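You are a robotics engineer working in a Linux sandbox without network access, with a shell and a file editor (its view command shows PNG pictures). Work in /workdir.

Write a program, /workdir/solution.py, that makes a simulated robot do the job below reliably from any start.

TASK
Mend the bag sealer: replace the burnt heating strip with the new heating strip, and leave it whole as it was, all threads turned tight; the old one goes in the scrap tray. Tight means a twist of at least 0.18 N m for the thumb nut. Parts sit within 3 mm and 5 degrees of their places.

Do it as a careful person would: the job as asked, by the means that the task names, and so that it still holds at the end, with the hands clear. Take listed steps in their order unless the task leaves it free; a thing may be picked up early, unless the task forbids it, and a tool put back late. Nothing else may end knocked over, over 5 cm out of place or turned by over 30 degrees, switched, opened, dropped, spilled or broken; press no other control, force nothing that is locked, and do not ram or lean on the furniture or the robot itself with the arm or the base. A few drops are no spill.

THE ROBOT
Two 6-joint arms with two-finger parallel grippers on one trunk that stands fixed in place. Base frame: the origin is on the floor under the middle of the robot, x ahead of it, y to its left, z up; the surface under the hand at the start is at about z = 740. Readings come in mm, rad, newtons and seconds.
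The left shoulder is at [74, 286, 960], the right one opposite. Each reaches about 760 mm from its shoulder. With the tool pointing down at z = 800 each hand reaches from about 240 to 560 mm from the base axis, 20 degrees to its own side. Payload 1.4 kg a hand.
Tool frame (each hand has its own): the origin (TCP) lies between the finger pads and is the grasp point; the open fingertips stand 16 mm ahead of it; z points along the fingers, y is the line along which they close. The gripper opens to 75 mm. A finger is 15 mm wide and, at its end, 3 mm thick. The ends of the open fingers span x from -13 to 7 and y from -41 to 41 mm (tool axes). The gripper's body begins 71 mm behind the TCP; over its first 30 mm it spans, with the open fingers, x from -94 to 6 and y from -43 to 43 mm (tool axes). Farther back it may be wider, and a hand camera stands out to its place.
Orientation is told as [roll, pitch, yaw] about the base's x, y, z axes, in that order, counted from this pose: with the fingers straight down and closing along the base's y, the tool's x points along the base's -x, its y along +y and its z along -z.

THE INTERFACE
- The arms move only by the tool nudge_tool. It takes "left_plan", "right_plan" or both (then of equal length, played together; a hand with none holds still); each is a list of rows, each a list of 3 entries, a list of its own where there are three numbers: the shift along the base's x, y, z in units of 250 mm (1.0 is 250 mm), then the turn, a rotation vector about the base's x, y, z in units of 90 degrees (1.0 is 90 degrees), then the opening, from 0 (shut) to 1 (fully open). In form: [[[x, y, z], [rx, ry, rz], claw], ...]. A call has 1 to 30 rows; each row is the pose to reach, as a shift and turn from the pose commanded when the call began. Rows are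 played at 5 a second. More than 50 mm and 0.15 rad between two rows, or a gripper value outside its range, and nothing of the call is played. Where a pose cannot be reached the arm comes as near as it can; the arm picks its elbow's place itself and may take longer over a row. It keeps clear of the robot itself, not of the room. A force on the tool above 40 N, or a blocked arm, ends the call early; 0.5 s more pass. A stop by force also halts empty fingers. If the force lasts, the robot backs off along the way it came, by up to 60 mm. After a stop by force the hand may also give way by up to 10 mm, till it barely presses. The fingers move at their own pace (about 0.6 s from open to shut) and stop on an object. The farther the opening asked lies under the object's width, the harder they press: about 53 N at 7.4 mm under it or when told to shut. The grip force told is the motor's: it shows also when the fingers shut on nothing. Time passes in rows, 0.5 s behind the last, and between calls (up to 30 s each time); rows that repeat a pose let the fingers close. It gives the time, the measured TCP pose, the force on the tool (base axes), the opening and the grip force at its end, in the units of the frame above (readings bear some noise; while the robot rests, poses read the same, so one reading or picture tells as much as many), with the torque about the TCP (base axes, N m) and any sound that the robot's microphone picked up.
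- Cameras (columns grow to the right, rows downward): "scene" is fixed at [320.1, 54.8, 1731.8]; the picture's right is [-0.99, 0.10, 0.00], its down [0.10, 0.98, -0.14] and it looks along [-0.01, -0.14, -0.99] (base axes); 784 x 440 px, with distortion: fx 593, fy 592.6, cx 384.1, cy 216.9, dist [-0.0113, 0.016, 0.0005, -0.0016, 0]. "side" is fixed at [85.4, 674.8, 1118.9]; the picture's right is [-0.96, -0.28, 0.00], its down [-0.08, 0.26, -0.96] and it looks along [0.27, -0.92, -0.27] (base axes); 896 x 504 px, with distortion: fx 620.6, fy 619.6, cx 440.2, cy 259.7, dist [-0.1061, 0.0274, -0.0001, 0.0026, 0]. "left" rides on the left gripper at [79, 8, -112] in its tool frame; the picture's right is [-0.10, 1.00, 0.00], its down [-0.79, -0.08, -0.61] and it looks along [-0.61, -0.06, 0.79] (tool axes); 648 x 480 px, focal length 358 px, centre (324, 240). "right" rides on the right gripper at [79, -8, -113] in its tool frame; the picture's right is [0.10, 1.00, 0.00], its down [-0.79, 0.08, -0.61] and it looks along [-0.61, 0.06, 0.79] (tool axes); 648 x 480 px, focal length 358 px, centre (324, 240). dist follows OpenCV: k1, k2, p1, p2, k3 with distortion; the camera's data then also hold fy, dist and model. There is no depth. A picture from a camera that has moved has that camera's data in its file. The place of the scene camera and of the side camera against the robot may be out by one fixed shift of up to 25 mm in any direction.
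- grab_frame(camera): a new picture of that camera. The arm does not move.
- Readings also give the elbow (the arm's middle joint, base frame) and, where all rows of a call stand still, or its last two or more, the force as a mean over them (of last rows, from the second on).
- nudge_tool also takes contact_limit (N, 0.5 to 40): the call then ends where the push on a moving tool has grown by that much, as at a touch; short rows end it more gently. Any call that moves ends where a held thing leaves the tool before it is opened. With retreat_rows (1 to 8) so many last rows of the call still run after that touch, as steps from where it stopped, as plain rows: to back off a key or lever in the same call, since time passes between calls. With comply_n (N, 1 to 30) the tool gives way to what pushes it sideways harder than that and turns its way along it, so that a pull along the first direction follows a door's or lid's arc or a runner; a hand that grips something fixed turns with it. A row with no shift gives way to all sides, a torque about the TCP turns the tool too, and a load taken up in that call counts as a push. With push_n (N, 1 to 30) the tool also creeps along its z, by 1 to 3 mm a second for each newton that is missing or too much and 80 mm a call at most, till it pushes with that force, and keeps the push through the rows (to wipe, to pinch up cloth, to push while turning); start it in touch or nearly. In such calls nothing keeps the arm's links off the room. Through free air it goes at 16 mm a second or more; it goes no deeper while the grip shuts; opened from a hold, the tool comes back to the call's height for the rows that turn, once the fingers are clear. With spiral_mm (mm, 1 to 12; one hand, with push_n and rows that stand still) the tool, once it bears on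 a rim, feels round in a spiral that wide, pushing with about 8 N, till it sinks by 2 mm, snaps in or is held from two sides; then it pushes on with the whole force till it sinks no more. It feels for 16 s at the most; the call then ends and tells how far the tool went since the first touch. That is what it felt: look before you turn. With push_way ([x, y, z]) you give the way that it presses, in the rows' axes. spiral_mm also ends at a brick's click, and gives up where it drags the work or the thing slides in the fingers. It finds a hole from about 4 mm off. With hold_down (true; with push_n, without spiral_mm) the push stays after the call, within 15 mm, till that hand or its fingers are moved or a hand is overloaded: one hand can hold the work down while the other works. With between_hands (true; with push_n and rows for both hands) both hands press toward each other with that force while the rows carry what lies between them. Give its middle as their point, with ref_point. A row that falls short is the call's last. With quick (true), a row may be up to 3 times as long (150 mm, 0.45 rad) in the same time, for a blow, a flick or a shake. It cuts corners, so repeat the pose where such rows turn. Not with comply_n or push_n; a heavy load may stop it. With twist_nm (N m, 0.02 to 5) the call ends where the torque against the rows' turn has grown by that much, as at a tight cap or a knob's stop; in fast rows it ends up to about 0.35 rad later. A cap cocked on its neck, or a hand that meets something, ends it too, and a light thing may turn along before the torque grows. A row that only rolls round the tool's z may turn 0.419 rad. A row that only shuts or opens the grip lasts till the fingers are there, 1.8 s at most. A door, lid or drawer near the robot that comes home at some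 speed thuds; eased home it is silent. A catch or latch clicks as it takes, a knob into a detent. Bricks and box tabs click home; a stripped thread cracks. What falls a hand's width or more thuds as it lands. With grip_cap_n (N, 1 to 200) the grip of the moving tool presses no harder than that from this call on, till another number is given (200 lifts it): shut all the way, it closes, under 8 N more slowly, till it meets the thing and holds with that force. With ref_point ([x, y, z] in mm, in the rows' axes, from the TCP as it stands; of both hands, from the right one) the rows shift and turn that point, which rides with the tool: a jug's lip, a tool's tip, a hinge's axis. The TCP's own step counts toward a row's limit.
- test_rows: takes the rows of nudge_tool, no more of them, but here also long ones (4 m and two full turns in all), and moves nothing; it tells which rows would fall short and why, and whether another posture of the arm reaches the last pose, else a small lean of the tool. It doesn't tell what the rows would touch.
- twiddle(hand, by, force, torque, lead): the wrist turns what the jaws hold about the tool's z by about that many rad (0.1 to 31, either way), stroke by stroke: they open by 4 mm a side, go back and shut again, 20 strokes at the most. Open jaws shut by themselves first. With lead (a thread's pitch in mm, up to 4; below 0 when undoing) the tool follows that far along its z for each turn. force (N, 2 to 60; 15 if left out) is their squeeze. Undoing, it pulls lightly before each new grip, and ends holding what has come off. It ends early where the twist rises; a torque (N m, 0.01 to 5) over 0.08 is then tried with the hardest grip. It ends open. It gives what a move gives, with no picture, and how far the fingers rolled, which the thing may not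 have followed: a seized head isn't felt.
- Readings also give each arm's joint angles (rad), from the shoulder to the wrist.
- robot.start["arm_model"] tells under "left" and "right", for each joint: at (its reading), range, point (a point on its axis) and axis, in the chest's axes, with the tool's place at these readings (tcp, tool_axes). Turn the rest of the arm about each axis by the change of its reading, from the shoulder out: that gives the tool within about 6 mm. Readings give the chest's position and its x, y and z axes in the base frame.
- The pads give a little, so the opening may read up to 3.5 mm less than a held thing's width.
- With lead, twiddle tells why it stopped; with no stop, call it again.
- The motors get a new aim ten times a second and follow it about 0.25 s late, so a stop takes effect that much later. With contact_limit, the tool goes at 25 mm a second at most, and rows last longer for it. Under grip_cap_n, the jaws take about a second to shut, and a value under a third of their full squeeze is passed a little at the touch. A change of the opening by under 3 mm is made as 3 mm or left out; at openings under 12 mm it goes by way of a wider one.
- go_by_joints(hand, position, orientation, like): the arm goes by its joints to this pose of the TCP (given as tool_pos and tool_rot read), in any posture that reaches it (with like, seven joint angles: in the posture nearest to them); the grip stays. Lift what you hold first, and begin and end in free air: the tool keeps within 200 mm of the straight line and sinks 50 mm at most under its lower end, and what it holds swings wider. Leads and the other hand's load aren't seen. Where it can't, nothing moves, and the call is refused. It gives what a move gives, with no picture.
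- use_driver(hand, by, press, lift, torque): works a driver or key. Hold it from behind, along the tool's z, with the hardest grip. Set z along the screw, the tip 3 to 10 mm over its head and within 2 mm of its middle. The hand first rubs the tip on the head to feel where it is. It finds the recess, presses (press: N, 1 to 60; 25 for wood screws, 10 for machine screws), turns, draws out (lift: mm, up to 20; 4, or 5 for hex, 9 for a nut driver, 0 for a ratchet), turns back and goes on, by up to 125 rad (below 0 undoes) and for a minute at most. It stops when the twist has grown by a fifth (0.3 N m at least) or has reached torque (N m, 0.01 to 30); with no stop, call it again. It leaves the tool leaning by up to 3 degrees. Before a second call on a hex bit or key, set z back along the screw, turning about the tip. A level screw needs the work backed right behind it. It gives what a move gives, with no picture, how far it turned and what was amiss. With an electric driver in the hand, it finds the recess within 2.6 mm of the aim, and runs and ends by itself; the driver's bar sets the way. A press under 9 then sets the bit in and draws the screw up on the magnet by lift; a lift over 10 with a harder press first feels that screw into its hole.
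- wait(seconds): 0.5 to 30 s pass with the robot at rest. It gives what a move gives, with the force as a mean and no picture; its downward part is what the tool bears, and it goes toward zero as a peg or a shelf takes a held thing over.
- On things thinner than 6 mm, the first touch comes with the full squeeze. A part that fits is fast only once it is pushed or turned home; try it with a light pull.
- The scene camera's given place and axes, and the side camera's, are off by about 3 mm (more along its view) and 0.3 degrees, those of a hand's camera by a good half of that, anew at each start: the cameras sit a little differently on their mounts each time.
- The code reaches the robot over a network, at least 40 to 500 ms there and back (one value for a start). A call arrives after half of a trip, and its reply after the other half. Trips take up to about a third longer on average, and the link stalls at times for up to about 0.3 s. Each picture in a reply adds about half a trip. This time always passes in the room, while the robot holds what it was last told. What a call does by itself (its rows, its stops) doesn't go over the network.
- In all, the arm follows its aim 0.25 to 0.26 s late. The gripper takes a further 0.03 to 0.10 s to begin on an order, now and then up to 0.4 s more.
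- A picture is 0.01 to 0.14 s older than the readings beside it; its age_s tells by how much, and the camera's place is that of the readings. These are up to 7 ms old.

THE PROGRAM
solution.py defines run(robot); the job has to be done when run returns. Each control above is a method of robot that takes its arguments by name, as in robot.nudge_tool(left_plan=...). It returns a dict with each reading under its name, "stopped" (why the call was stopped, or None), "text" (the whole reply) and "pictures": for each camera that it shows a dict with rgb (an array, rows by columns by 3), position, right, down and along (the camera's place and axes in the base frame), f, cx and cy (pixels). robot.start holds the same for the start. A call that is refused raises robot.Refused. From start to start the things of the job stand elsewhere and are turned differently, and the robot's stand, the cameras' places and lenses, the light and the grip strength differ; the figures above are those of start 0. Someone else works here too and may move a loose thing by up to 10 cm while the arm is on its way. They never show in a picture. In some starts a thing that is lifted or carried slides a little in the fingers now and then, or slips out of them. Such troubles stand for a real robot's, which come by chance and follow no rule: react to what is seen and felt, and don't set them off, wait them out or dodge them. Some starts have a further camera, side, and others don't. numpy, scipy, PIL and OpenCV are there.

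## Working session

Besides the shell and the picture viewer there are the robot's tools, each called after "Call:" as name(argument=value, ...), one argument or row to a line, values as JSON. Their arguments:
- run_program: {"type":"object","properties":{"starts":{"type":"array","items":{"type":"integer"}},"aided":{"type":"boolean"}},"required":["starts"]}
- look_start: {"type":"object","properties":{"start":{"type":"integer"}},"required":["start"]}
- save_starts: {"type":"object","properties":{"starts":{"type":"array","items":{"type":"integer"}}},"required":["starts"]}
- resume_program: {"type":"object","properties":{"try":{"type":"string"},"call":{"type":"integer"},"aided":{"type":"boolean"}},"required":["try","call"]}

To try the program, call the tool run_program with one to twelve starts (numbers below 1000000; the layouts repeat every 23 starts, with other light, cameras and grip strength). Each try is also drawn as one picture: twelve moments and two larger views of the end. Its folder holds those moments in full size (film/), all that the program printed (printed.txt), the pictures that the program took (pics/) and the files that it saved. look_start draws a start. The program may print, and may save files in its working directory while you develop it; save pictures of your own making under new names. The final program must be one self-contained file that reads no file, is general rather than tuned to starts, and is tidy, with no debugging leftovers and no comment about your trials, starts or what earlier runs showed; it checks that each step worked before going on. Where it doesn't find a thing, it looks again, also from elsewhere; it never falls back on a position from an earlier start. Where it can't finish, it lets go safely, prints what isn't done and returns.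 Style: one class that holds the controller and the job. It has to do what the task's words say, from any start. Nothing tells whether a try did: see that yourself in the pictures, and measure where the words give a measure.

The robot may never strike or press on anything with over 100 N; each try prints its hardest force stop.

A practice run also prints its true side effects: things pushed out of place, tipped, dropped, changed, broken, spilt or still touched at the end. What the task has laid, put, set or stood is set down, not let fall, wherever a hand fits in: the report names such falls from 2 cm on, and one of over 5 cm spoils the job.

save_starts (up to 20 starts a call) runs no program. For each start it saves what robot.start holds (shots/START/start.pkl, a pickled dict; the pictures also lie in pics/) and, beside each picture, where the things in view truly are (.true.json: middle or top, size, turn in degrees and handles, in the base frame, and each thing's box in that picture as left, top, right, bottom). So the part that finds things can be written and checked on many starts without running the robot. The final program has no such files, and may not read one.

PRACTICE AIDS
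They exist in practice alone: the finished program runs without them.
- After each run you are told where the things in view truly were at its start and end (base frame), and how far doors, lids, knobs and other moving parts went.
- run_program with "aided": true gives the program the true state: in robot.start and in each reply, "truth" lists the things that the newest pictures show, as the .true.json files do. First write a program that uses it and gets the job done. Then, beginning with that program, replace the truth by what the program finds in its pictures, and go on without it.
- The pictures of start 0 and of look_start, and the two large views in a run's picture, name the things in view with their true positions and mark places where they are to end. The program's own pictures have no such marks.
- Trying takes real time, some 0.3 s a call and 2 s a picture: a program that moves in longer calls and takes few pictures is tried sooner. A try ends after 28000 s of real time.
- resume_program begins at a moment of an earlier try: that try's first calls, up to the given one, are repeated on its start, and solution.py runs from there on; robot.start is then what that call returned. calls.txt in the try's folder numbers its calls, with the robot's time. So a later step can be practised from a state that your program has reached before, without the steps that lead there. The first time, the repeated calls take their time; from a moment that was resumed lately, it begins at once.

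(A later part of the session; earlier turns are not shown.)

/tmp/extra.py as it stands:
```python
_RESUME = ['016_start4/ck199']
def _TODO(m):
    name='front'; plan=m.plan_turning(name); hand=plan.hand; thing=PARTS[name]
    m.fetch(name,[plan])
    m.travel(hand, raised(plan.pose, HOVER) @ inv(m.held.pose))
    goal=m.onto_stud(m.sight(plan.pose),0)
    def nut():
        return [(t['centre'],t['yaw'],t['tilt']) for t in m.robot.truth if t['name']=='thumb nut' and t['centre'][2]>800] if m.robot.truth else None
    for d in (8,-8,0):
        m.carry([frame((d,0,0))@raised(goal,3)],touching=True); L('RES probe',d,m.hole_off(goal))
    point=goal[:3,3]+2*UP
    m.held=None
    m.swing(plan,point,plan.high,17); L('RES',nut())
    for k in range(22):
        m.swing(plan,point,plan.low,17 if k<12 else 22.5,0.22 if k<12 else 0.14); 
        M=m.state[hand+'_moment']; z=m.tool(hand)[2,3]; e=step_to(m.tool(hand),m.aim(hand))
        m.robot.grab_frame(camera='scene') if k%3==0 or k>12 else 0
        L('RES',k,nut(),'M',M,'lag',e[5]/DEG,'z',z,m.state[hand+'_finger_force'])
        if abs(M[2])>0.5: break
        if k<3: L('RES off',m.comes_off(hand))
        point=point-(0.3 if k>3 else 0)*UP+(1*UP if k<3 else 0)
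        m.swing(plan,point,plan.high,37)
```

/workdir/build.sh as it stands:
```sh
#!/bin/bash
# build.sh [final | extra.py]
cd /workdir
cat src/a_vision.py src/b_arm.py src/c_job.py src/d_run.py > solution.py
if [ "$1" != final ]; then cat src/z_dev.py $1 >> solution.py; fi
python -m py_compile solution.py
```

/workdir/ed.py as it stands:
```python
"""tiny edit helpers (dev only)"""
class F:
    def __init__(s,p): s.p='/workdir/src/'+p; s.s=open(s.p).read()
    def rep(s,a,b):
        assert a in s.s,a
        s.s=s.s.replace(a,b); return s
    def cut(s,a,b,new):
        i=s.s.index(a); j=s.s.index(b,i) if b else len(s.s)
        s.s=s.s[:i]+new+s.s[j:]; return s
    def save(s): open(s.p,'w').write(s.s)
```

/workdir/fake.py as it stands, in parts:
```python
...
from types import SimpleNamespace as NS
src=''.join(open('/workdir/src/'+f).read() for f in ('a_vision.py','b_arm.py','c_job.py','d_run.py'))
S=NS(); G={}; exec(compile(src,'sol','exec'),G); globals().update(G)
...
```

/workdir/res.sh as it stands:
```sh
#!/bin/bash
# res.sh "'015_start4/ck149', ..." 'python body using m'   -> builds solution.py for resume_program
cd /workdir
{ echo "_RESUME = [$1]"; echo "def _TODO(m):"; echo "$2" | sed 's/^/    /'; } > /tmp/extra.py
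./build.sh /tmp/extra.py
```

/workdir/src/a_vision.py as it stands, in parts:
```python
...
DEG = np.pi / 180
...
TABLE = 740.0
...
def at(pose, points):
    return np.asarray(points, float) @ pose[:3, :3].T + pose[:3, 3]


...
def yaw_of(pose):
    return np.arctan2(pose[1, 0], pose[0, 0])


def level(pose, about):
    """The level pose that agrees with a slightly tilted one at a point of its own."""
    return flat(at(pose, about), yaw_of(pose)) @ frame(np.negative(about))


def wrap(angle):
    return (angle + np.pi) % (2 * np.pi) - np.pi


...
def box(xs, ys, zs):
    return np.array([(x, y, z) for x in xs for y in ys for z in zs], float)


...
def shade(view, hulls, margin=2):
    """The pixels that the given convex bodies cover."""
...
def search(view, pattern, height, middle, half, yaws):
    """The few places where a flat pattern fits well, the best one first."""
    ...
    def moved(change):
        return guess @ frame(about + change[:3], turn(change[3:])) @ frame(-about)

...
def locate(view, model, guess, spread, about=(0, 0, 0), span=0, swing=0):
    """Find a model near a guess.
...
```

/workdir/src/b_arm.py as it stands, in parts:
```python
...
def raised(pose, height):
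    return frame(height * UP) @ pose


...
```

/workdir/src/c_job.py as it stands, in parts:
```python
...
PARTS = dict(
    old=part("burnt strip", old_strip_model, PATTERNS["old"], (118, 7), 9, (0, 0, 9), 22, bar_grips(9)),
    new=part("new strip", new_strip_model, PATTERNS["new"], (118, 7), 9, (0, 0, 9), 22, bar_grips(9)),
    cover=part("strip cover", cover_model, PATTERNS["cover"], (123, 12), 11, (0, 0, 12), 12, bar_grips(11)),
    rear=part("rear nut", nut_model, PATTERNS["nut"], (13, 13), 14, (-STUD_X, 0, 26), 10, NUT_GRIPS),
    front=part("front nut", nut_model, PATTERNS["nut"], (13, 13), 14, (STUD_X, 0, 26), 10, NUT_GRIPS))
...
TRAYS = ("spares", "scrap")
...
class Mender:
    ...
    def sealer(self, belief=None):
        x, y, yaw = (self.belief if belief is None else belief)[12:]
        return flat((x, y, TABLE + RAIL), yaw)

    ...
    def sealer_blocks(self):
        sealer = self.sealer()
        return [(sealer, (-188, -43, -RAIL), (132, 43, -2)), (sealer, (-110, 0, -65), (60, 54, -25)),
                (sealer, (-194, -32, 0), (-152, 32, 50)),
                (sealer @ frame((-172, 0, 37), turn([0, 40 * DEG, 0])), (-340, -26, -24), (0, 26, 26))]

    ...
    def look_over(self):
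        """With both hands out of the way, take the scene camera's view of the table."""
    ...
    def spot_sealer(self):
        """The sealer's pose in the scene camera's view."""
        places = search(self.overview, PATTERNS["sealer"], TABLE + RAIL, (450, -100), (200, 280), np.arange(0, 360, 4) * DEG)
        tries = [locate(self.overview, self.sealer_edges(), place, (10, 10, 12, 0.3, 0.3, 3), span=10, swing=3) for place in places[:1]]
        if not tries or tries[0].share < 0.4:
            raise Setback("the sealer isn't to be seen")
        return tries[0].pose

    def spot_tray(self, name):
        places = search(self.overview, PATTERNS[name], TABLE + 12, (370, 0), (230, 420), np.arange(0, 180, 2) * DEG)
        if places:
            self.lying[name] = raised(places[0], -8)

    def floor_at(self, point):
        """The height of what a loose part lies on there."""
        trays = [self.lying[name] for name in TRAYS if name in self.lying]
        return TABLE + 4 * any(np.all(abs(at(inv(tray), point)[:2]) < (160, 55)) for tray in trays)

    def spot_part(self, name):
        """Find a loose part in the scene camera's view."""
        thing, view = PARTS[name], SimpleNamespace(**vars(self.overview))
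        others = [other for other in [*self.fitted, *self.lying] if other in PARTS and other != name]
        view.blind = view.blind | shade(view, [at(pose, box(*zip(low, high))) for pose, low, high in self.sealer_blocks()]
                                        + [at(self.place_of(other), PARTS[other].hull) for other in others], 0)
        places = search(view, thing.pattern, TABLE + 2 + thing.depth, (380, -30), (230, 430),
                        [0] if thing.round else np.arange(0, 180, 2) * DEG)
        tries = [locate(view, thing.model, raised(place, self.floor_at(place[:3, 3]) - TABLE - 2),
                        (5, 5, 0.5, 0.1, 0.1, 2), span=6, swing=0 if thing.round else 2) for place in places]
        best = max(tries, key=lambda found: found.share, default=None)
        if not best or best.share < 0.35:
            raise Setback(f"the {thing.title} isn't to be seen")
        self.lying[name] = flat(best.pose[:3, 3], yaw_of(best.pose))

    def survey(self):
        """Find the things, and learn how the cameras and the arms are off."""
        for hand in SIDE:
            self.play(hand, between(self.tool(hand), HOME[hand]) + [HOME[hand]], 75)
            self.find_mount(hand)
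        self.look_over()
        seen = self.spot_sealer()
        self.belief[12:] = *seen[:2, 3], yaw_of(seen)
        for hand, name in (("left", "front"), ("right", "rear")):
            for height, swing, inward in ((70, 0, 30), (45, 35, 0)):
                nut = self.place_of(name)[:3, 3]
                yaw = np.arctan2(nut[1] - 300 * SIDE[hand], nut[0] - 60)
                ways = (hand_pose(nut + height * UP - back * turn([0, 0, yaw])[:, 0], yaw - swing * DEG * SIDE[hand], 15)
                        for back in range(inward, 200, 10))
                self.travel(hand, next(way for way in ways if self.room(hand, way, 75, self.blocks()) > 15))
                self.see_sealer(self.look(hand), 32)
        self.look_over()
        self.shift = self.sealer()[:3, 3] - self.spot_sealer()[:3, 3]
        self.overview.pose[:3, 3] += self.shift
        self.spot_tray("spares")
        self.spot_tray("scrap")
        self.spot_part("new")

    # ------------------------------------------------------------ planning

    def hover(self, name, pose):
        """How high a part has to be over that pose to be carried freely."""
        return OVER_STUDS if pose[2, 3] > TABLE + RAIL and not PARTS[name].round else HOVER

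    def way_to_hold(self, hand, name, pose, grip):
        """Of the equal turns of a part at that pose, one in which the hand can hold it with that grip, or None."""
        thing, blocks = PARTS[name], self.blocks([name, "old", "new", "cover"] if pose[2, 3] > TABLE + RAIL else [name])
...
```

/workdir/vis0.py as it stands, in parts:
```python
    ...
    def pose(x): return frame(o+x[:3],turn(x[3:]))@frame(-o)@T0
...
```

Call:
resume_program(
  try="016_start4",
  call=199,
  aided=true,
)

```text
start 4: the program ran to its end; ended at 455 s after 3 calls; force stops 0; side effects: none; picture: runs/018_start4/film.png
truly, at the start (base frame, mm): bag sealer middle [442.0, -47.0, 803.0], turned -97.0 degrees; new heating strip middle [243.0, -80.0, 748.0], turned 88.0 degrees; strip cover middle [450.0, -20.0, 823.0], turned -97.0 degrees; thumb nut middle [463.0, 87.0, 836.0], turned -97.0 degrees; thumb nut middle [436.0, -127.0, 836.0], turned -97.0 degrees; scrap tray top [344.0, 268.0, 744.0], turned 178.0 degrees; sealer arm middle [410.0, -319.0, 958.0], turned to 140.0 degrees (shut 0.0, open 140.0); spares tray middle [248.0, -53.0, 748.0], turned -90.0 degrees; scrap tray middle [344.0, 268.0, 748.0], turned 178.0 degrees
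truly, at the end (base frame, mm): bag sealer middle [442.0, -47.0, 803.0], turned -97.0 degrees; new heating strip middle [450.0, -19.0, 821.0], turned 83.0 degrees; strip cover middle [449.0, -19.0, 823.0], turned -97.0 degrees; thumb nut middle [377.0, 166.0, 747.0], turned -89.0 degrees; thumb nut middle [527.0, -127.0, 747.0], turned -131.0 degrees; burnt heating strip middle [349.0, 264.0, 748.0], turned -2.0 degrees; scrap tray top [344.0, 268.0, 744.0], turned 178.0 degrees; scrap tray middle [344.0, 268.0, 748.0], turned 178.0 degrees; sealer arm middle [411.0, -320.0, 958.0], turned to 140.0 degrees (shut 0.0, open 140.0); bag sealer leaflet middle [675.0, 57.0, 873.0], turned -85.0 degrees; spares tray middle [248.0, -53.0, 748.0], turned -90.0 degrees
truly, parts that move: sealer arm turns from 0 (shut) to 140 (open) degrees: 140 at the start, 140 to 140 on the way, 140 at the end
resume 016_start4/ck199.pkl 3.5
EXC Setback("the front nut isn't where it was")
cpu 2
```

```bash
cd /workdir
python - <<'EOF'
from ed import F
f=F('c_job.py')
f.cut("    def spot_part(self, name):","    def survey(self):",'''    def spot_part(self, name):
        """Find a loose part in the scene camera's view; of several like it, the one nearest to where it was."""
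        thing, view, last = PARTS[name], SimpleNamespace(**vars(self.overview)), self.lying.pop(name, None)
        others = [other for other in self.lying if other in PARTS]
        view.blind = view.blind | shade(view, [at(pose, box(*zip(low, high))) for pose, low, high in self.sealer_blocks()]
                                        + [at(self.lying[other], PARTS[other].hull) for other in others], 0)
        places = search(view, thing.pattern, TABLE + 2 + thing.depth, (380, -30), (230, 430),
                        [0] if thing.round else np.arange(0, 180, 2) * DEG)
        tries = [locate(view, thing.model, raised(place, self.floor_at(place[:3, 3]) - TABLE - 2),
                        (5, 5, 0.5, 0.1, 0.1, 2), span=6, swing=0 if thing.round else 2) for place in places]
        best = max(tries, default=None, key=lambda found: found.share + (
            0.3 if last is not None and np.linalg.norm(found.pose[:3, 3] - last[:3, 3]) < 20 else 0))
        if best and best.share > 0.35:
            self.lying[name] = level(best.pose, (0, 0, 0))

    def find_things(self):
        """Find the trays and the loose parts anew, and the sealer if it has moved."""
        self.look_over()
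        seen = self.spot_sealer()
        change = np.r_[seen[:2, 3], yaw_of(seen)] - self.belief[12:]
        if np.hypot(*change[:2]) > 8 or abs(wrap(change[2])) > 2.5 * DEG:
            self.belief[12:] += change
            self.doubt[12:, 12:] += np.diag([5, 5, DEG]) ** 2
        for name in TRAYS:
            self.spot_tray(name)
        for name in PARTS:
            if name not in self.fitted:
                self.spot_part(name)

''')
f.cut('''        self.overview.pose[:3, 3] += self.shift
        self.spot_tray("spares")''',"    # ------------------------------------------------------------ planning",'''        self.find_things()

''')
f.rep("        self.shift = self.sealer()","        self.shift += self.sealer()")
f.save()
EOF
sed -i 's/^m.fetch(name,\[plan\])/try: m.fetch(name,[plan])\nexcept Setback: m.find_things(); L({k:pp(v) for k,v in m.lying.items()}); m.fetch(name,[plan])/' x3.txt; ./res.sh "'016_start4/ck199'" "$(cat x3.txt)"
```

```text
(no output)
```

Call:
resume_program(
  try="016_start4",
  call=199,
  aided=true,
)

```text
start 4: the program ran to its end; ended at 668 s after 88 calls; force stops 0; side effects: none; picture: runs/019_start4/film.png
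truly, at the start (base frame, mm): bag sealer middle [442.0, -47.0, 803.0], turned -97.0 degrees; new heating strip middle [243.0, -80.0, 748.0], turned 88.0 degrees; strip cover middle [450.0, -20.0, 823.0], turned -97.0 degrees; thumb nut middle [463.0, 87.0, 836.0], turned -97.0 degrees; thumb nut middle [436.0, -127.0, 836.0], turned -97.0 degrees; scrap tray top [344.0, 268.0, 744.0], turned 178.0 degrees; sealer arm middle [410.0, -319.0, 958.0], turned to 140.0 degrees (shut 0.0, open 140.0); spares tray middle [248.0, -53.0, 748.0], turned -90.0 degrees; scrap tray middle [344.0, 268.0, 748.0], turned 178.0 degrees
truly, at the end (base frame, mm): bag sealer middle [441.0, -47.0, 803.0], turned -97.0 degrees; strip cover middle [449.0, -19.0, 823.0], turned -97.0 degrees; thumb nut middle [462.0, 88.0, 836.0], turned -107.0 degrees; thumb nut middle [527.0, -127.0, 747.0], turned -131.0 degrees; burnt heating strip middle [349.0, 264.0, 748.0], turned -2.0 degrees; scrap tray top [344.0, 268.0, 744.0], turned 178.0 degrees; sealer arm middle [411.0, -319.0, 958.0], turned to 140.0 degrees (shut 0.0, open 140.0); bag sealer leaflet middle [675.0, 57.0, 873.0], turned -85.0 degrees; scrap tray middle [344.0, 268.0, 748.0], turned 178.0 degrees; spares tray middle [248.0, -53.0, 748.0], turned -90.0 degrees
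truly, parts that move: sealer arm turns from 0 (shut) to 140 (open) degrees: 140 at the start, 140 to 140 on the way, 140 at the end
resume 016_start4/ck199.pkl 3.5
cpu 6
```

```bash
cd /workdir; grep 'RES\|both\|seat\|after\|down\|above\|held\|{.old\|spares' runs/019_start4/log.txt | cut -c8-170; tail -n 7 runs/019_start4/log.txt | cut -c1-200
```

```text
#204 {'spares': '[248. -56. 744.] [ 0.  0. 90.]', 'scrap': '[344. 264. 744.] [  0.   0. 178.]', 'old': '[347.5 260.3 753.1] [  0.    0.  177.8]', 'rear': '[ 525.7 
#213    held [-0.3 -0.1  7.5] [-179.8  -14.5  180. ]
#215    held [-0.4 -0.1  7.5] [-179.8  -14.3  180. ]
#215    above [ -1.33  -0.11 -15.91]
#217    held [-0.3 -0.1  7.5] [-179.8  -14.3  180. ]
#217    above [ -0.35   0.1  -13.23]
#219    held [-0.3 -0.1  7.4] [-179.8  -14.5  180. ]
#219    down 0.8 [ 0.03  0.07 -6.5 ]
#220 RES probe 8 [-3.22 -0.25 -1.62]
#221 RES probe -8 [-1.81  1.9  -1.87]
#222 RES probe 0 [-2.75  0.14 -1.5 ]
#223 RES [([463.0, 87.0, 841.0], -91.0, 0)]
#225 RES 0 [([463.0, 87.0, 840.0], 133.0, 0)] M [-0.12, -0.28, 0.04] lag -0.52 z 852.75 51.2
#227 RES off False
#229 RES 1 [([463.0, 87.0, 840.0], -4.0, 0)] M [0.04, 0.22, 0.07] lag -0.85 z 854.0 50.8
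#231 RES off False
#233 RES 2 [([463.0, 87.0, 840.0], -141.0, 0)] M [0.01, -0.05, 0.01] lag -0.51 z 855.6 45.8
#235 RES off False
#238 RES 3 [([463.0, 87.0, 839.0], 81.0, 0)] M [-0.05, -0.29, 0.01] lag -0.11 z 855.7 51.0
#240 RES 4 [([463.0, 87.0, 839.0], -55.0, 0)] M [-0.03, -0.01, 0.03] lag -0.16 z 855.3 49.9
#242 RES 5 [([463.0, 87.0, 839.0], 168.0, 0)] M [0.13, 0.31, 0.03] lag -0.71 z 856.01 50.9
#245 RES 6 [([463.0, 87.0, 839.0], 32.0, 0)] M [-0.04, 0.33, -0.02] lag -0.6 z 855.81 49.9
#247 RES 7 [([463.0, 87.0, 838.0], -105.0, 0)] M [0.13, 0.41, 0.03] lag -0.92 z 855.6 50.4
#249 RES 8 [([463.0, 87.0, 838.0], 118.0, 0)] M [-0.03, -0.28, -0.05] lag -0.66 z 854.4 50.4
#252 RES 9 [([463.0, 87.0, 838.0], -20.0, 0)] M [-0.06, -0.23, -0.01] lag -0.27 z 853.52 50.4
#254 RES 10 [([463.0, 87.0, 837.0], -156.0, 0)] M [-0.01, -0.01, 0.03] lag -0.48 z 853.81 51.1
#256 RES 11 [([463.0, 87.0, 837.0], 67.0, 0)] M [-0.02, 0.01, 0.03] lag -0.6 z 853.53 50.2
#259 RES 12 [([463.0, 87.0, 837.0], -70.0, 0)] M [-0.04, -0.05, 0.01] lag -0.23 z 853.24 14.5
#262 RES 13 [([463.0, 87.0, 836.0], 157.0, 0)] M [-0.02, -0.13, 0.0] lag -0.42 z 853.56 8.7
#265 RES 14 [([463.0, 88.0, 836.0], 20.0, 0)] M [0.04, -0.05, 0.08] lag -0.88 z 852.15 12.5
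#268 RES 15 [([463.0, 88.0, 836.0], -100.0, 0)] M [0.01, 0.03, 0.18] lag -1.44 z 853.22 15.2
#271 RES 16 [([463.0, 88.0, 836.0], -104.0, 0)] M [0.0, -0.02, 0.14] lag -1.44 z 852.34 13.4
#274 RES 17 [([462.0, 88.0, 836.0], -105.0, 0)] M [0.03, -0.02, 0.12] lag -1.84 z 851.63 13.3
#277 RES 18 [([462.0, 88.0, 836.0], -106.0, 0)] M [0.03, 0.09, 0.13] lag -1.13 z 851.32 11.4
#280 RES 19 [([462.0, 88.0, 836.0], -106.0, 0)] M [0.02, -0.03, 0.05] lag -0.93 z 851.4 13.2
#283 RES 20 [([462.0, 88.0, 836.0], -107.0, 0)] M [0.02, -0.08, 0.1] lag -1.21 z 850.67 11.1
#286 RES 21 [([462.0, 88.0, 836.0], -107.0, 0)] M [-0.02, 0.0, 0.1] lag -1.32 z 850.15 11.0
 651.2 #281   nudge l n13 d[-5.6 -1.6 -0.3] r[  3.4   3.6 137.4] {'quick': True} -> [455.5, 86.1, 853.3] F[-0.4, 0.9, -0.5] M[0.0, 0.0, 0.02] w37.4 0N 
 656.1 #282   nudge l n20 d[ 6.   1.6 -0. ] r[  -3.1   -3.4 -137.2] {'quick': False} -> [463.3, 89.4, 852.5] F[-0.7, 0.1, -0.2] M[0.02, -0.08, 0.1] w24.5 11N 
 656.1 #283 RES 20 [([462.0, 88.0, 836.0], -107.0, 0)] M [0.02, -0.08, 0.1] lag -1.21 z 850.67 11.1
 659.8 #284   nudge l n13 d[-5.6 -1.6 -0.3] r[  3.4   3.6 137.4] {'quick': True} -> [456.3, 86.2, 852.8] F[-0.8, 1.1, 0.1] M[-0.01, -0.02, 0.0] w37.4 0N 
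 664.6 #285   nudge l n20 d[5.6 1.5 0.1] r[  -3.2   -3.8 -137.3] {'quick': False} -> [463.0, 89.2, 852.0] F[-2.6, 0.8, 0.3] M[-0.02, 0.0, 0.1] w24.5 11N 
 664.6 #286 RES 21 [([462.0, 88.0, 836.0], -107.0, 0)] M [-0.02, 0.0, 0.1] lag -1.32 z 850.15 11.0
 668.3 #287   nudge l n13 d[-5.6 -1.6 -0.3] r[  3.4   3.6 137.4] {'quick': True} -> [456.1, 85.3, 852.6] F[-0.5, 0.5, 0.5] M[-0.01, 0.01, -0.01] w37.4 0N 
```

```bash
cd /workdir && wc -l src/*.py && cat build.sh res.sh && cat src/a_vision.py
```

```text
  398 src/a_vision.py
   86 src/b_arm.py
  635 src/c_job.py
   16 src/d_run.py
   73 src/z_dev.py
 1208 total
#!/bin/bash
# build.sh [final | extra.py]
cd /workdir
cat src/a_vision.py src/b_arm.py src/c_job.py src/d_run.py > solution.py
if [ "$1" != final ]; then cat src/z_dev.py $1 >> solution.py; fi
python -m py_compile solution.py
#!/bin/bash
# res.sh "'015_start4/ck149', ..." 'python body using m'   -> builds solution.py for resume_program
cd /workdir
{ echo "_RESUME = [$1]"; echo "def _TODO(m):"; echo "$2" | sed 's/^/    /'; } > /tmp/extra.py
./build.sh /tmp/extra.py
"""Replace the heating strip of an impulse bag sealer with two soft arms.

Poses are 4 x 4 matrices in the base frame, in mm. A part's own frame lies in the
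middle of its top face, x along the part; the sealer's lies on its rail, x away from
the hinge.
"""
from types import SimpleNamespace

import cv2
import numpy as np
from scipy.spatial.transform import Rotation

DEG = np.pi / 180
UP = np.array([0.0, 0.0, 1.0])

# Sizes of the things.
TABLE = 740.0
RAIL = 77.0                  # the sealer's rail over the table
STUD_X, STUD_TOP = 108.0, 22.0
PITCH, THREAD = 0.8, 5.2     # a nut comes off its thread this high over its seat

# Weights of red, green and blue that are higher inside an edge than outside it.
METAL, BLUE, BRASS, BROWN = (1, 0, -0.5), (-1, 0, 1), (0.5, 0.5, -1), (1, 0, -1)
CREAM, RIBBON, EYELET, DARK = (1, 0.3, -1), (-1, -0.3, 1), (0, 0, -1), (-0.3, -0.4, -0.3)


# ---------------------------------------------------------------- geometry

def turn(vector):
    return cv2.Rodrigues(np.array(vector, float))[0]


def turn_of(matrix):
    return Rotation.from_matrix(matrix).as_rotvec()


def frame(point=(0, 0, 0), axes=None):
    pose = np.eye(4)
    pose[:3, 3] = point
    if axes is not None:
        pose[:3, :3] = axes
    return pose


def flat(point, yaw):
    return frame(point, turn([0, 0, yaw]))


def inv(pose):
    return frame(-pose[:3, :3].T @ pose[:3, 3], pose[:3, :3].T)


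def at(pose, points):
    return np.asarray(points, float) @ pose[:3, :3].T + pose[:3, 3]


def twist(pose):
    return np.r_[pose[:3, 3], turn_of(pose[:3, :3])]


def yaw_of(pose):
    return np.arctan2(pose[1, 0], pose[0, 0])


def level(pose, about):
    """The level pose that agrees with a slightly tilted one at a point of its own."""
    return flat(at(pose, about), yaw_of(pose)) @ frame(np.negative(about))


def wrap(angle):
    return (angle + np.pi) % (2 * np.pi) - np.pi


def ramp(value, low, high):
    return np.clip((value - low) / (high - low), 0, 1).astype(np.float32)


def box(xs, ys, zs):
    return np.array([(x, y, z) for x in xs for y in ys for z in zs], float)


def drum(x, radius, zs):
    return np.array([(x + radius * np.cos(a), radius * np.sin(a), z)
                     for a in np.arange(12) * 30 * DEG for z in zs])


# ---------------------------------------------------------------- pictures

def make_view(picture):
    """A picture with its colour cast and brightness evened out, and its camera."""
    rgb = np.asarray(picture["rgb"], np.float32)
    some = rgb[::4, ::4].reshape(-1, 3)
    some = some[(np.ptp(some, axis=1) < 0.25 * some.max(1)) & (some.max(1) < 245)]
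    grey = np.median(some[some.sum(1) >= np.median(some.sum(1))], axis=0)
    axes = np.column_stack([picture["right"], picture["down"], picture["along"]])
    return SimpleNamespace(
        rgb=cv2.GaussianBlur(rgb * (160 / grey).astype(np.float32), (0, 0), 0.7),
        pose=frame(picture["position"], Rotation.from_matrix(axes).as_matrix()),
        focal=np.array([picture["f"], picture.get("fy", picture["f"])]),
        centre=np.array([picture["cx"], picture["cy"]]) - 0.5,
        dist=picture.get("dist"), blind=np.pad(np.zeros(np.subtract(rgb.shape[:2], 12), np.uint8), 6, constant_values=1))


def project(view, points):
    local = at(inv(view.pose), points)
    xy = local[..., :2] / np.maximum(local[..., 2:], 1.0)
    if view.dist is not None:
        k1, k2, p1, p2, k3 = view.dist
        xy = np.clip(xy, -1.3, 1.3)
        x, y, r2 = xy[..., 0], xy[..., 1], (xy ** 2).sum(-1)
        gain = 1 + k1 * r2 + k2 * r2 ** 2 + k3 * r2 ** 3
        xy = np.stack([x * gain + 2 * p1 * x * y + p2 * (r2 + 2 * x * x),
                       y * gain + 2 * p2 * x * y + p1 * (r2 + 2 * y * y)], -1)
    return view.centre + view.focal * xy


def sample(image, pixels, outside=0, how=cv2.INTER_LINEAR):
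    pixels = np.clip(pixels, -99, 9999).astype(np.float32)
    return cv2.remap(image, pixels[..., 0], pixels[..., 1], how, borderValue=(outside,) * 3)


def covered(mask, pixels, outside=True):
    return sample(mask, pixels, int(outside), cv2.INTER_NEAREST) > 0


def shade(view, hulls, margin=2):
    """The pixels that the given convex bodies cover."""
    mask = np.zeros_like(view.blind)
    for points in hulls:
        corners = np.clip(project(view, points), -9999, 9999).round().astype(np.int32)
        cv2.fillConvexPoly(mask, cv2.convexHull(corners), 1)
    return cv2.dilate(mask, np.ones((2 * margin + 1,) * 2, np.uint8))


def finger_hulls(width):
    """Points around each finger and the gripper's body, in the tool frame."""
    finger = np.array([(7, 0, 16), (-3, 0, 16), (7, 3, 16), (-3, 3, 16), (-55, 0, -32), (-55, 14, -32),
                       (7, 0, -60), (7, 38, -58), (7, 30, -36), (-60, 0, -60), (-60, 38, -58)], float)
    finger[:, 1] += width / 2
    return [finger, finger * (1, -1, 1), box((-94, 8), (-62, 62), (-90, -60))]


def colours(rgb):
    """How much each pixel looks like each material, from 0 to 1."""
    r, g, b = np.moveaxis(rgb, -1, 0)
    red, yellow, light = (r - g) / (r + 10), (g - b) / (g + 10), (r + g + b) / 3
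    grey = ramp(np.ptp(rgb, axis=-1) / (light + 25), 0.34, 0.22)
    return dict(
        blue=ramp((b - r) / (b + 10), 0.22, 0.42) * ramp(b - g, 0, 10),
        red=ramp(red, 0.36, 0.48),
        green=ramp((g - r) / (g + 10), 0.2, 0.35) * ramp(g - b, 0, 10),
        brown=ramp(red, 0.08, 0.16) * ramp(red, 0.48, 0.4) * ramp(yellow, 0.08, 0.18),
        brass=ramp(yellow, 0.1, 0.3) * ramp(red, 0.3, 0.22) * ramp(red, -0.08, 0.0),
        cream=ramp(light / (cv2.blur(light, (11, 11)) + 1), 1.0, 1.2) * ramp(light, 100, 130) * grey,
        dark=ramp(light, 125, 90) * grey,
        table=ramp(light, 80, 110) * grey)


def top_view(view, height, middle, half, cell):
    """The level plane at that height seen from above: places, colours, and what is seen."""
    xs, ys = (m + np.arange(-h, h + 1e-6, cell) for m, h in zip(middle, np.broadcast_to(half, 2)))
    places = np.stack([*np.meshgrid(xs, ys, indexing="ij"), np.full((len(xs), len(ys)), height)], -1)
    pixels = project(view, places)
    return places, colours(sample(view.rgb, pixels)), ~covered(view.blind, pixels)


def distinct(tried, about, apart):
    """Of many (score, pose), the best three poses that don't lie together."""
    best = []
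    for _, pose in sorted(tried, key=lambda entry: -entry[0]):
        if len(best) < 3 and all(np.linalg.norm(at(pose, about) - at(other, about)) > apart for other in best):
            best.append(pose)
    return best


def search(view, pattern, height, middle, half, yaws):
    """The few places where a flat pattern fits well, the best one first."""
    cell, size = pattern.cell, pattern.size // pattern.cell * pattern.cell
    places, maps, seen = top_view(view, height, middle[:2], np.add(half, size), cell)
    seen = seen.astype(np.float32)
    u, v = np.meshgrid(*[np.arange(-size, size + 1e-6, cell)] * 2, indexing="ij")
    tried = []
    for yaw in yaws:
        x, y = u * np.cos(yaw) + v * np.sin(yaw), v * np.cos(yaw) - u * np.sin(yaw)
        score = 0
        for name, weight, zone in pattern.zones:
            inside = zone(x, y).astype(np.float32)
            there, shown = (cv2.matchTemplate(image, inside / inside.sum(), cv2.TM_CCORR) for image in (maps[name] * seen, seen))
            score = score + weight * (there + 0.1 * (weight < 0)) / (shown + 0.1) * 1.1
        for _ in range(3):
            i, j = np.unravel_index(score.argmax(), score.shape)
            tried.append((score[i, j], flat(places[i + len(u) // 2, j + len(u) // 2], yaw)))
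            score[max(i - 15, 0):i + 15, max(j - 15, 0):j + 15] = -1
    return distinct([entry for entry in tried if entry[0] > 0.3], (0, 0, 0), 20)


def patch(a, b, x0=0):
    return lambda x, y: (abs(x - x0) <= a) & (abs(y) <= b)


def disc(radius):
    return lambda x, y: np.hypot(x, y) <= radius


def border(inner, outer):
    return lambda x, y: outer(x, y) & ~inner(x, y)


def slab(colour, a, b, rim, cell):
    """The pattern of a rectangle of one colour. A pattern's zones are (colour, weight, which x, y)."""
    return SimpleNamespace(cell=cell, size=np.hypot(a, b) + 2 * rim, zones=[
        (colour, 1, patch(a, b)), (colour, -0.7, border(patch(a, b + cell), patch(a, b + rim))),
        (colour, -0.3, border(patch(a + cell, b), patch(a + 2 * rim, b)))])


PATTERNS = dict(
    sealer=SimpleNamespace(cell=4, size=190, zones=[
        ("blue", 0.7, border(patch(140, 17), patch(130, 32))), ("blue", 0.3, patch(28, 25, -157)),
        ("blue", -0.7, patch(126, 15)), ("blue", -0.3, patch(12, 40, 152))]),
    spares=slab("green", 160, 55, 16, 4), scrap=slab("red", 160, 55, 16, 4),
    new=slab("cream", 118, 6, 12, 2.5), old=slab("dark", 118, 6, 12, 2.5), cover=slab("brown", 92, 11, 12, 3),
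    nut=SimpleNamespace(cell=1.5, size=30, zones=[
        ("dark", 0.7, border(disc(7), disc(12))), ("brass", 0.3, disc(5)), ("dark", -0.8, border(disc(19), disc(28)))]))


# ---------------------------------------------------------------- models of edges
#
# An edge sample is (point, tangent, colour, radius of a rounded edge). Seen from the camera, the
# inside lies on the left of the tangent. A model takes the camera's place in the thing's frame
# and lists (edge samples, convex bodies that may hide them).

def line(start, end, colour, step=3.0, radius=0.0):
    start, end = np.array(start, float), np.array(end, float)
    length = np.linalg.norm(end - start)
    count = max(2, int(length / step))
    return np.array([[*start + (end - start) * (i + 0.5) / count, *(end - start) / length, *colour, radius]
                     for i in range(count)])


def outline(a, b, z, colour):
    return np.vstack([line((1 - a, -b, z), (a - 1, -b, z), colour), line((a, 0.7 - b, z), (a, b - 0.7, z), colour, 1.3),
                      line((a - 1, b, z), (1 - a, b, z), colour), line((-a, b - 0.7, z), (-a, 0.7 - b, z), colour, 1.3)])


def ring(x, z, radius, colour, count=24):
    return np.array([[x + radius * np.cos(a), radius * np.sin(a), z, -np.sin(a), np.cos(a), 0, *colour, 0]
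                     for a in np.arange(count) * 2 * np.pi / count])


def silhouette(edges, eye, depth):
    """The edges of a top face, with those whose wall the camera sees moved to the wall's foot."""
    edges = edges.copy()
    edges[np.cross(edges[:, 3:6], eye - edges[:, :3])[:, 2] < 0, 2] -= depth
    return edges


def nut_model(eye):
    return [(np.vstack([ring(0, 0.4, 5.3, BRASS), ring(0, 0.4, 2.6, DARK, 12),
                        silhouette(ring(0, 0, 12.7, DARK, 36), eye, 14)]), [])]


def new_strip_model(eye):
    return [(np.vstack([outline(118, 7.04, 0, CREAM), outline(100, 1.85, 0.1, RIBBON),
                        *[ring(x, 0.1, 6.1, EYELET) for x in (-STUD_X, STUD_X)]]), [])]


def old_strip_model(eye):
    return [(np.vstack([silhouette(outline(118, 7, 0, DARK), eye, 9),
                        *[ring(x, 0.1, 6, BRASS) for x in (-STUD_X, STUD_X)]]), [])]


def cover_model(eye):
    return [(outline(92.7, 11.56, 0.3, BROWN), [])]


def sealer_model(bar, nuts):
    """bar: the part that lies uppermost on the rail, if any; nuts: the top of each end's nut, or None."""
    def model(eye):
        hiding = [drum(end * STUD_X, 13.5, (top - 14, top)) if top else drum(end * STUD_X, 3, (0, STUD_TOP))
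                  for end, top in nuts.items()]
        groups = [(outline(92.7, 11.56, 12.3, BROWN), hiding)] if bar == "cover" else []
        foot = {None: 0, "cover": 12}.get(bar, 9)
        for end, top in nuts.items():
            low, high = (end * STUD_X, 0, foot + 1.5), (end * STUD_X, 0, STUD_TOP - 1)
            groups.append((ring(end * STUD_X, top + 0.4, 5.3, BRASS) if top else
                           np.vstack([line(low, high, BRASS, 1.2, 2.35), line(high, low, BRASS, 1.2, 2.35)]), []))
        if bar:
            hiding = hiding + [box((-123, 123), (-12.5, 12.5) if bar == "cover" else (-7.5, 7.5), (1, foot))]
        rims = [line((-150 if side < 0 else 120, 36.5 * side, -8), (120 if side < 0 else -150, 36.5 * side, -8), BLUE, 5, 6)
                for side in (-1, 1) if eye[1] * side < 42]
        if eye[0] < 130:
            rims.append(line((126, -32, -8), (126, 32, -8), BLUE, 4, 6))
        return groups + [(outline(126, 17, 0, METAL), hiding),
                         (np.vstack(rims), hiding + [box((-195, -150), (-30, 30), (0, 50))])]
    return model


def finger_model(width):
    y = width / 2
    sides = [((-4, y, 15), (-18.4, y, -1), 1.2), ((7, y + 5.2, -1), (7, y + 2.6, 13), 1.2),
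             ((7, y + 2.2, 13.9), (7, y + 0.4, 13.9), 0.4)]
    edges = [line(*np.multiply((start, end), (1, side, 1))[::side], DARK, step)
             for start, end, step in sides for side in (1, -1)]
    return lambda eye: [(np.vstack(edges), [])]


# ---------------------------------------------------------------- fitting a model to a picture

def lay_out(view, model, pose):
    """A model's edge samples in the picture: pixels, outward normals and which ones can be seen."""
    groups = model(at(inv(pose), view.pose[:3, 3]))
    edges = np.vstack([group for group, _ in groups])
    points = at(pose, edges[:, :3])
    pixels = project(view, points)
    along = project(view, points + 0.5 * edges[:, 3:6] @ pose[:3, :3].T) - pixels
    normal = along[:, ::-1] * (-1, 1) / (np.linalg.norm(along, axis=1, keepdims=True) + 1e-9)
    bulge = normal * edges[:, 9:] * view.focal[0] / np.maximum(at(inv(view.pose), points)[:, 2:], 1.0)
    pixels, first, free = pixels + bulge, 0, []
    for group, hulls in groups:
        mask = shade(view, [at(pose, hull) for hull in hulls])
        free.append(~covered(mask, pixels[None, first:first + len(group)], False)[0])
        first += len(group)
    return SimpleNamespace(points=edges[:, :3], colours=edges[:, 6:9], pixels=pixels, normal=normal, bulge=bulge,
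                           free=np.concatenate(free), ends=abs(edges[:, 3]) < 0.9)


def balance(found, shown, ends):
    """The share of the visible edges that were found, the long ones and the ends counting alike."""
    return sum((found * shown * kind).sum(-1) / ((shown * kind).sum(-1) + 3) for kind in (ends, ~ends)) / 2


def hunt(view, model, guess, span, swing, about):
    """The best few places of a model on a grid of shifts and turns in its own plane."""
    edges = lay_out(view, model, guess)
    step = max(1.2, np.linalg.norm(at(guess, about) - view.pose[:3, 3]) / view.focal[0] * 3, span / 20)
    shifts = np.arange(-(span // step), span // step + 1) * step
    grid = np.array([(x, y, 0) for x in shifts for y in shifts])
    soft = cv2.GaussianBlur(view.rgb, (0, 0), 1.3)
    slopes = [cv2.Sobel(soft, cv2.CV_32F, *order, scale=1 / 8) for order in ((1, 0), (0, 1))]
    tried = []
    for yaw in np.arange(-swing, swing + 0.1, 1.0) * DEG:
        pose = guess @ frame(about, turn([0, 0, yaw])) @ frame(-about)
        pixels = project(view, at(pose, edges.points + grid[:, None])) + edges.bulge
        fall = -sum((sample(slope, pixels) * edges.colours).sum(-1) * edges.normal[:, k] for k, slope in enumerate(slopes))
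        scores = balance(ramp(fall, 1, 6), edges.free & ~covered(view.blind, pixels), edges.ends)
        tried += [(scores[i], pose @ frame(grid[i])) for i in np.argsort(-scores)[:12]]
    return distinct(tried, about, 3)


def find_edges(view, edges, reach):
    """How far along its normal each sample's edge lies in the picture, and how sharp it is."""
    steps = np.arange(-reach - 1.5, reach + 1.6, 0.5)
    across = edges.pixels[:, None] + edges.normal[:, None] * steps[:, None]
    along = edges.normal[:, None, ::-1] * (1, -1)
    profile = sum(sample(view.rgb, across + k * along, how=cv2.INTER_CUBIC) for k in (-1, 0, 1)) / 3
    value = (profile * edges.colours[:, None]).sum(-1)
    fall, steps = value[:, :-2] - value[:, 2:], steps[1:-1]
    peak = 1 + np.argmax((fall * np.exp(-0.3 * (steps / reach) ** 2))[:, 1:-1], axis=1)
    before, top, after = (fall[np.arange(len(peak)), peak + k] for k in (-1, 0, 1))
    offset = steps[peak] + 0.25 * np.clip((before - after) / np.minimum(before - 2 * top + after, -1e-6), -2, 2)
    return offset, np.where(top >= np.maximum(before, after) - 0.3, top, 0)


def fit(view, model, guess, spread, about, start, reaches=(6, 4, 3, 2, 2)):
    """Move a model from start till its edges lie on the picture's, held to guess as spread says."""
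    def moved(change):
        return guess @ frame(about + change[:3], turn(change[3:])) @ frame(-about)

    def across(change):
        return (project(view, at(moved(change), edges.points)) * edges.normal).sum(1)

    spread = np.array(spread) * (1, 1, 1, DEG, DEG, DEG)
    change = twist(frame(-about) @ inv(guess) @ start @ frame(about))
    for reach in reaches:
        edges = lay_out(view, model, moved(change))
        offset, sharp = find_edges(view, edges, reach)
        shown = edges.free & ~covered(view.blind, edges.pixels[None])[0]
        now = across(change)
        slopes = np.column_stack([(across(change + 1e-4 * e) - now) / 1e-4 for e in np.eye(6)])
        for softness in (0.6, 0.3, 0.2, 0.2):
            miss = across(change) - now - offset
            weight = shown * ramp(sharp, 3, 10) / (1 + (miss / (softness * reach)) ** 2) ** 2 / (0.3 * reach) ** 2
            stiffness = slopes.T @ (slopes * weight[:, None]) + np.diag(spread ** -2)
            change = change - np.linalg.solve(stiffness, slopes.T @ (weight * miss) + change / spread ** 2)
    good = shown & (sharp > 4) & (abs(miss) < 0.9)
    return SimpleNamespace(pose=moved(change), share=balance(good, shown, edges.ends), doubt=np.linalg.inv(stiffness),
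                           pixels=edges.pixels, good=good, shown=shown, miss=miss, sharp=sharp, change=change)


def locate(view, model, guess, spread, about=(0, 0, 0), span=0, swing=0):
    """Find a model near a guess.

    spread: how far the guess may be off along and about its own axes (mm and degrees, turning
    about the given point); span and swing: how far to search for it in its plane.
    """
    about = np.array(about, float)
    starts = [guess] + (hunt(view, model, guess, span, swing, about) if span else [])
    return max((fit(view, model, guess, spread, about, start) for start in starts), key=lambda found: found.share)
```

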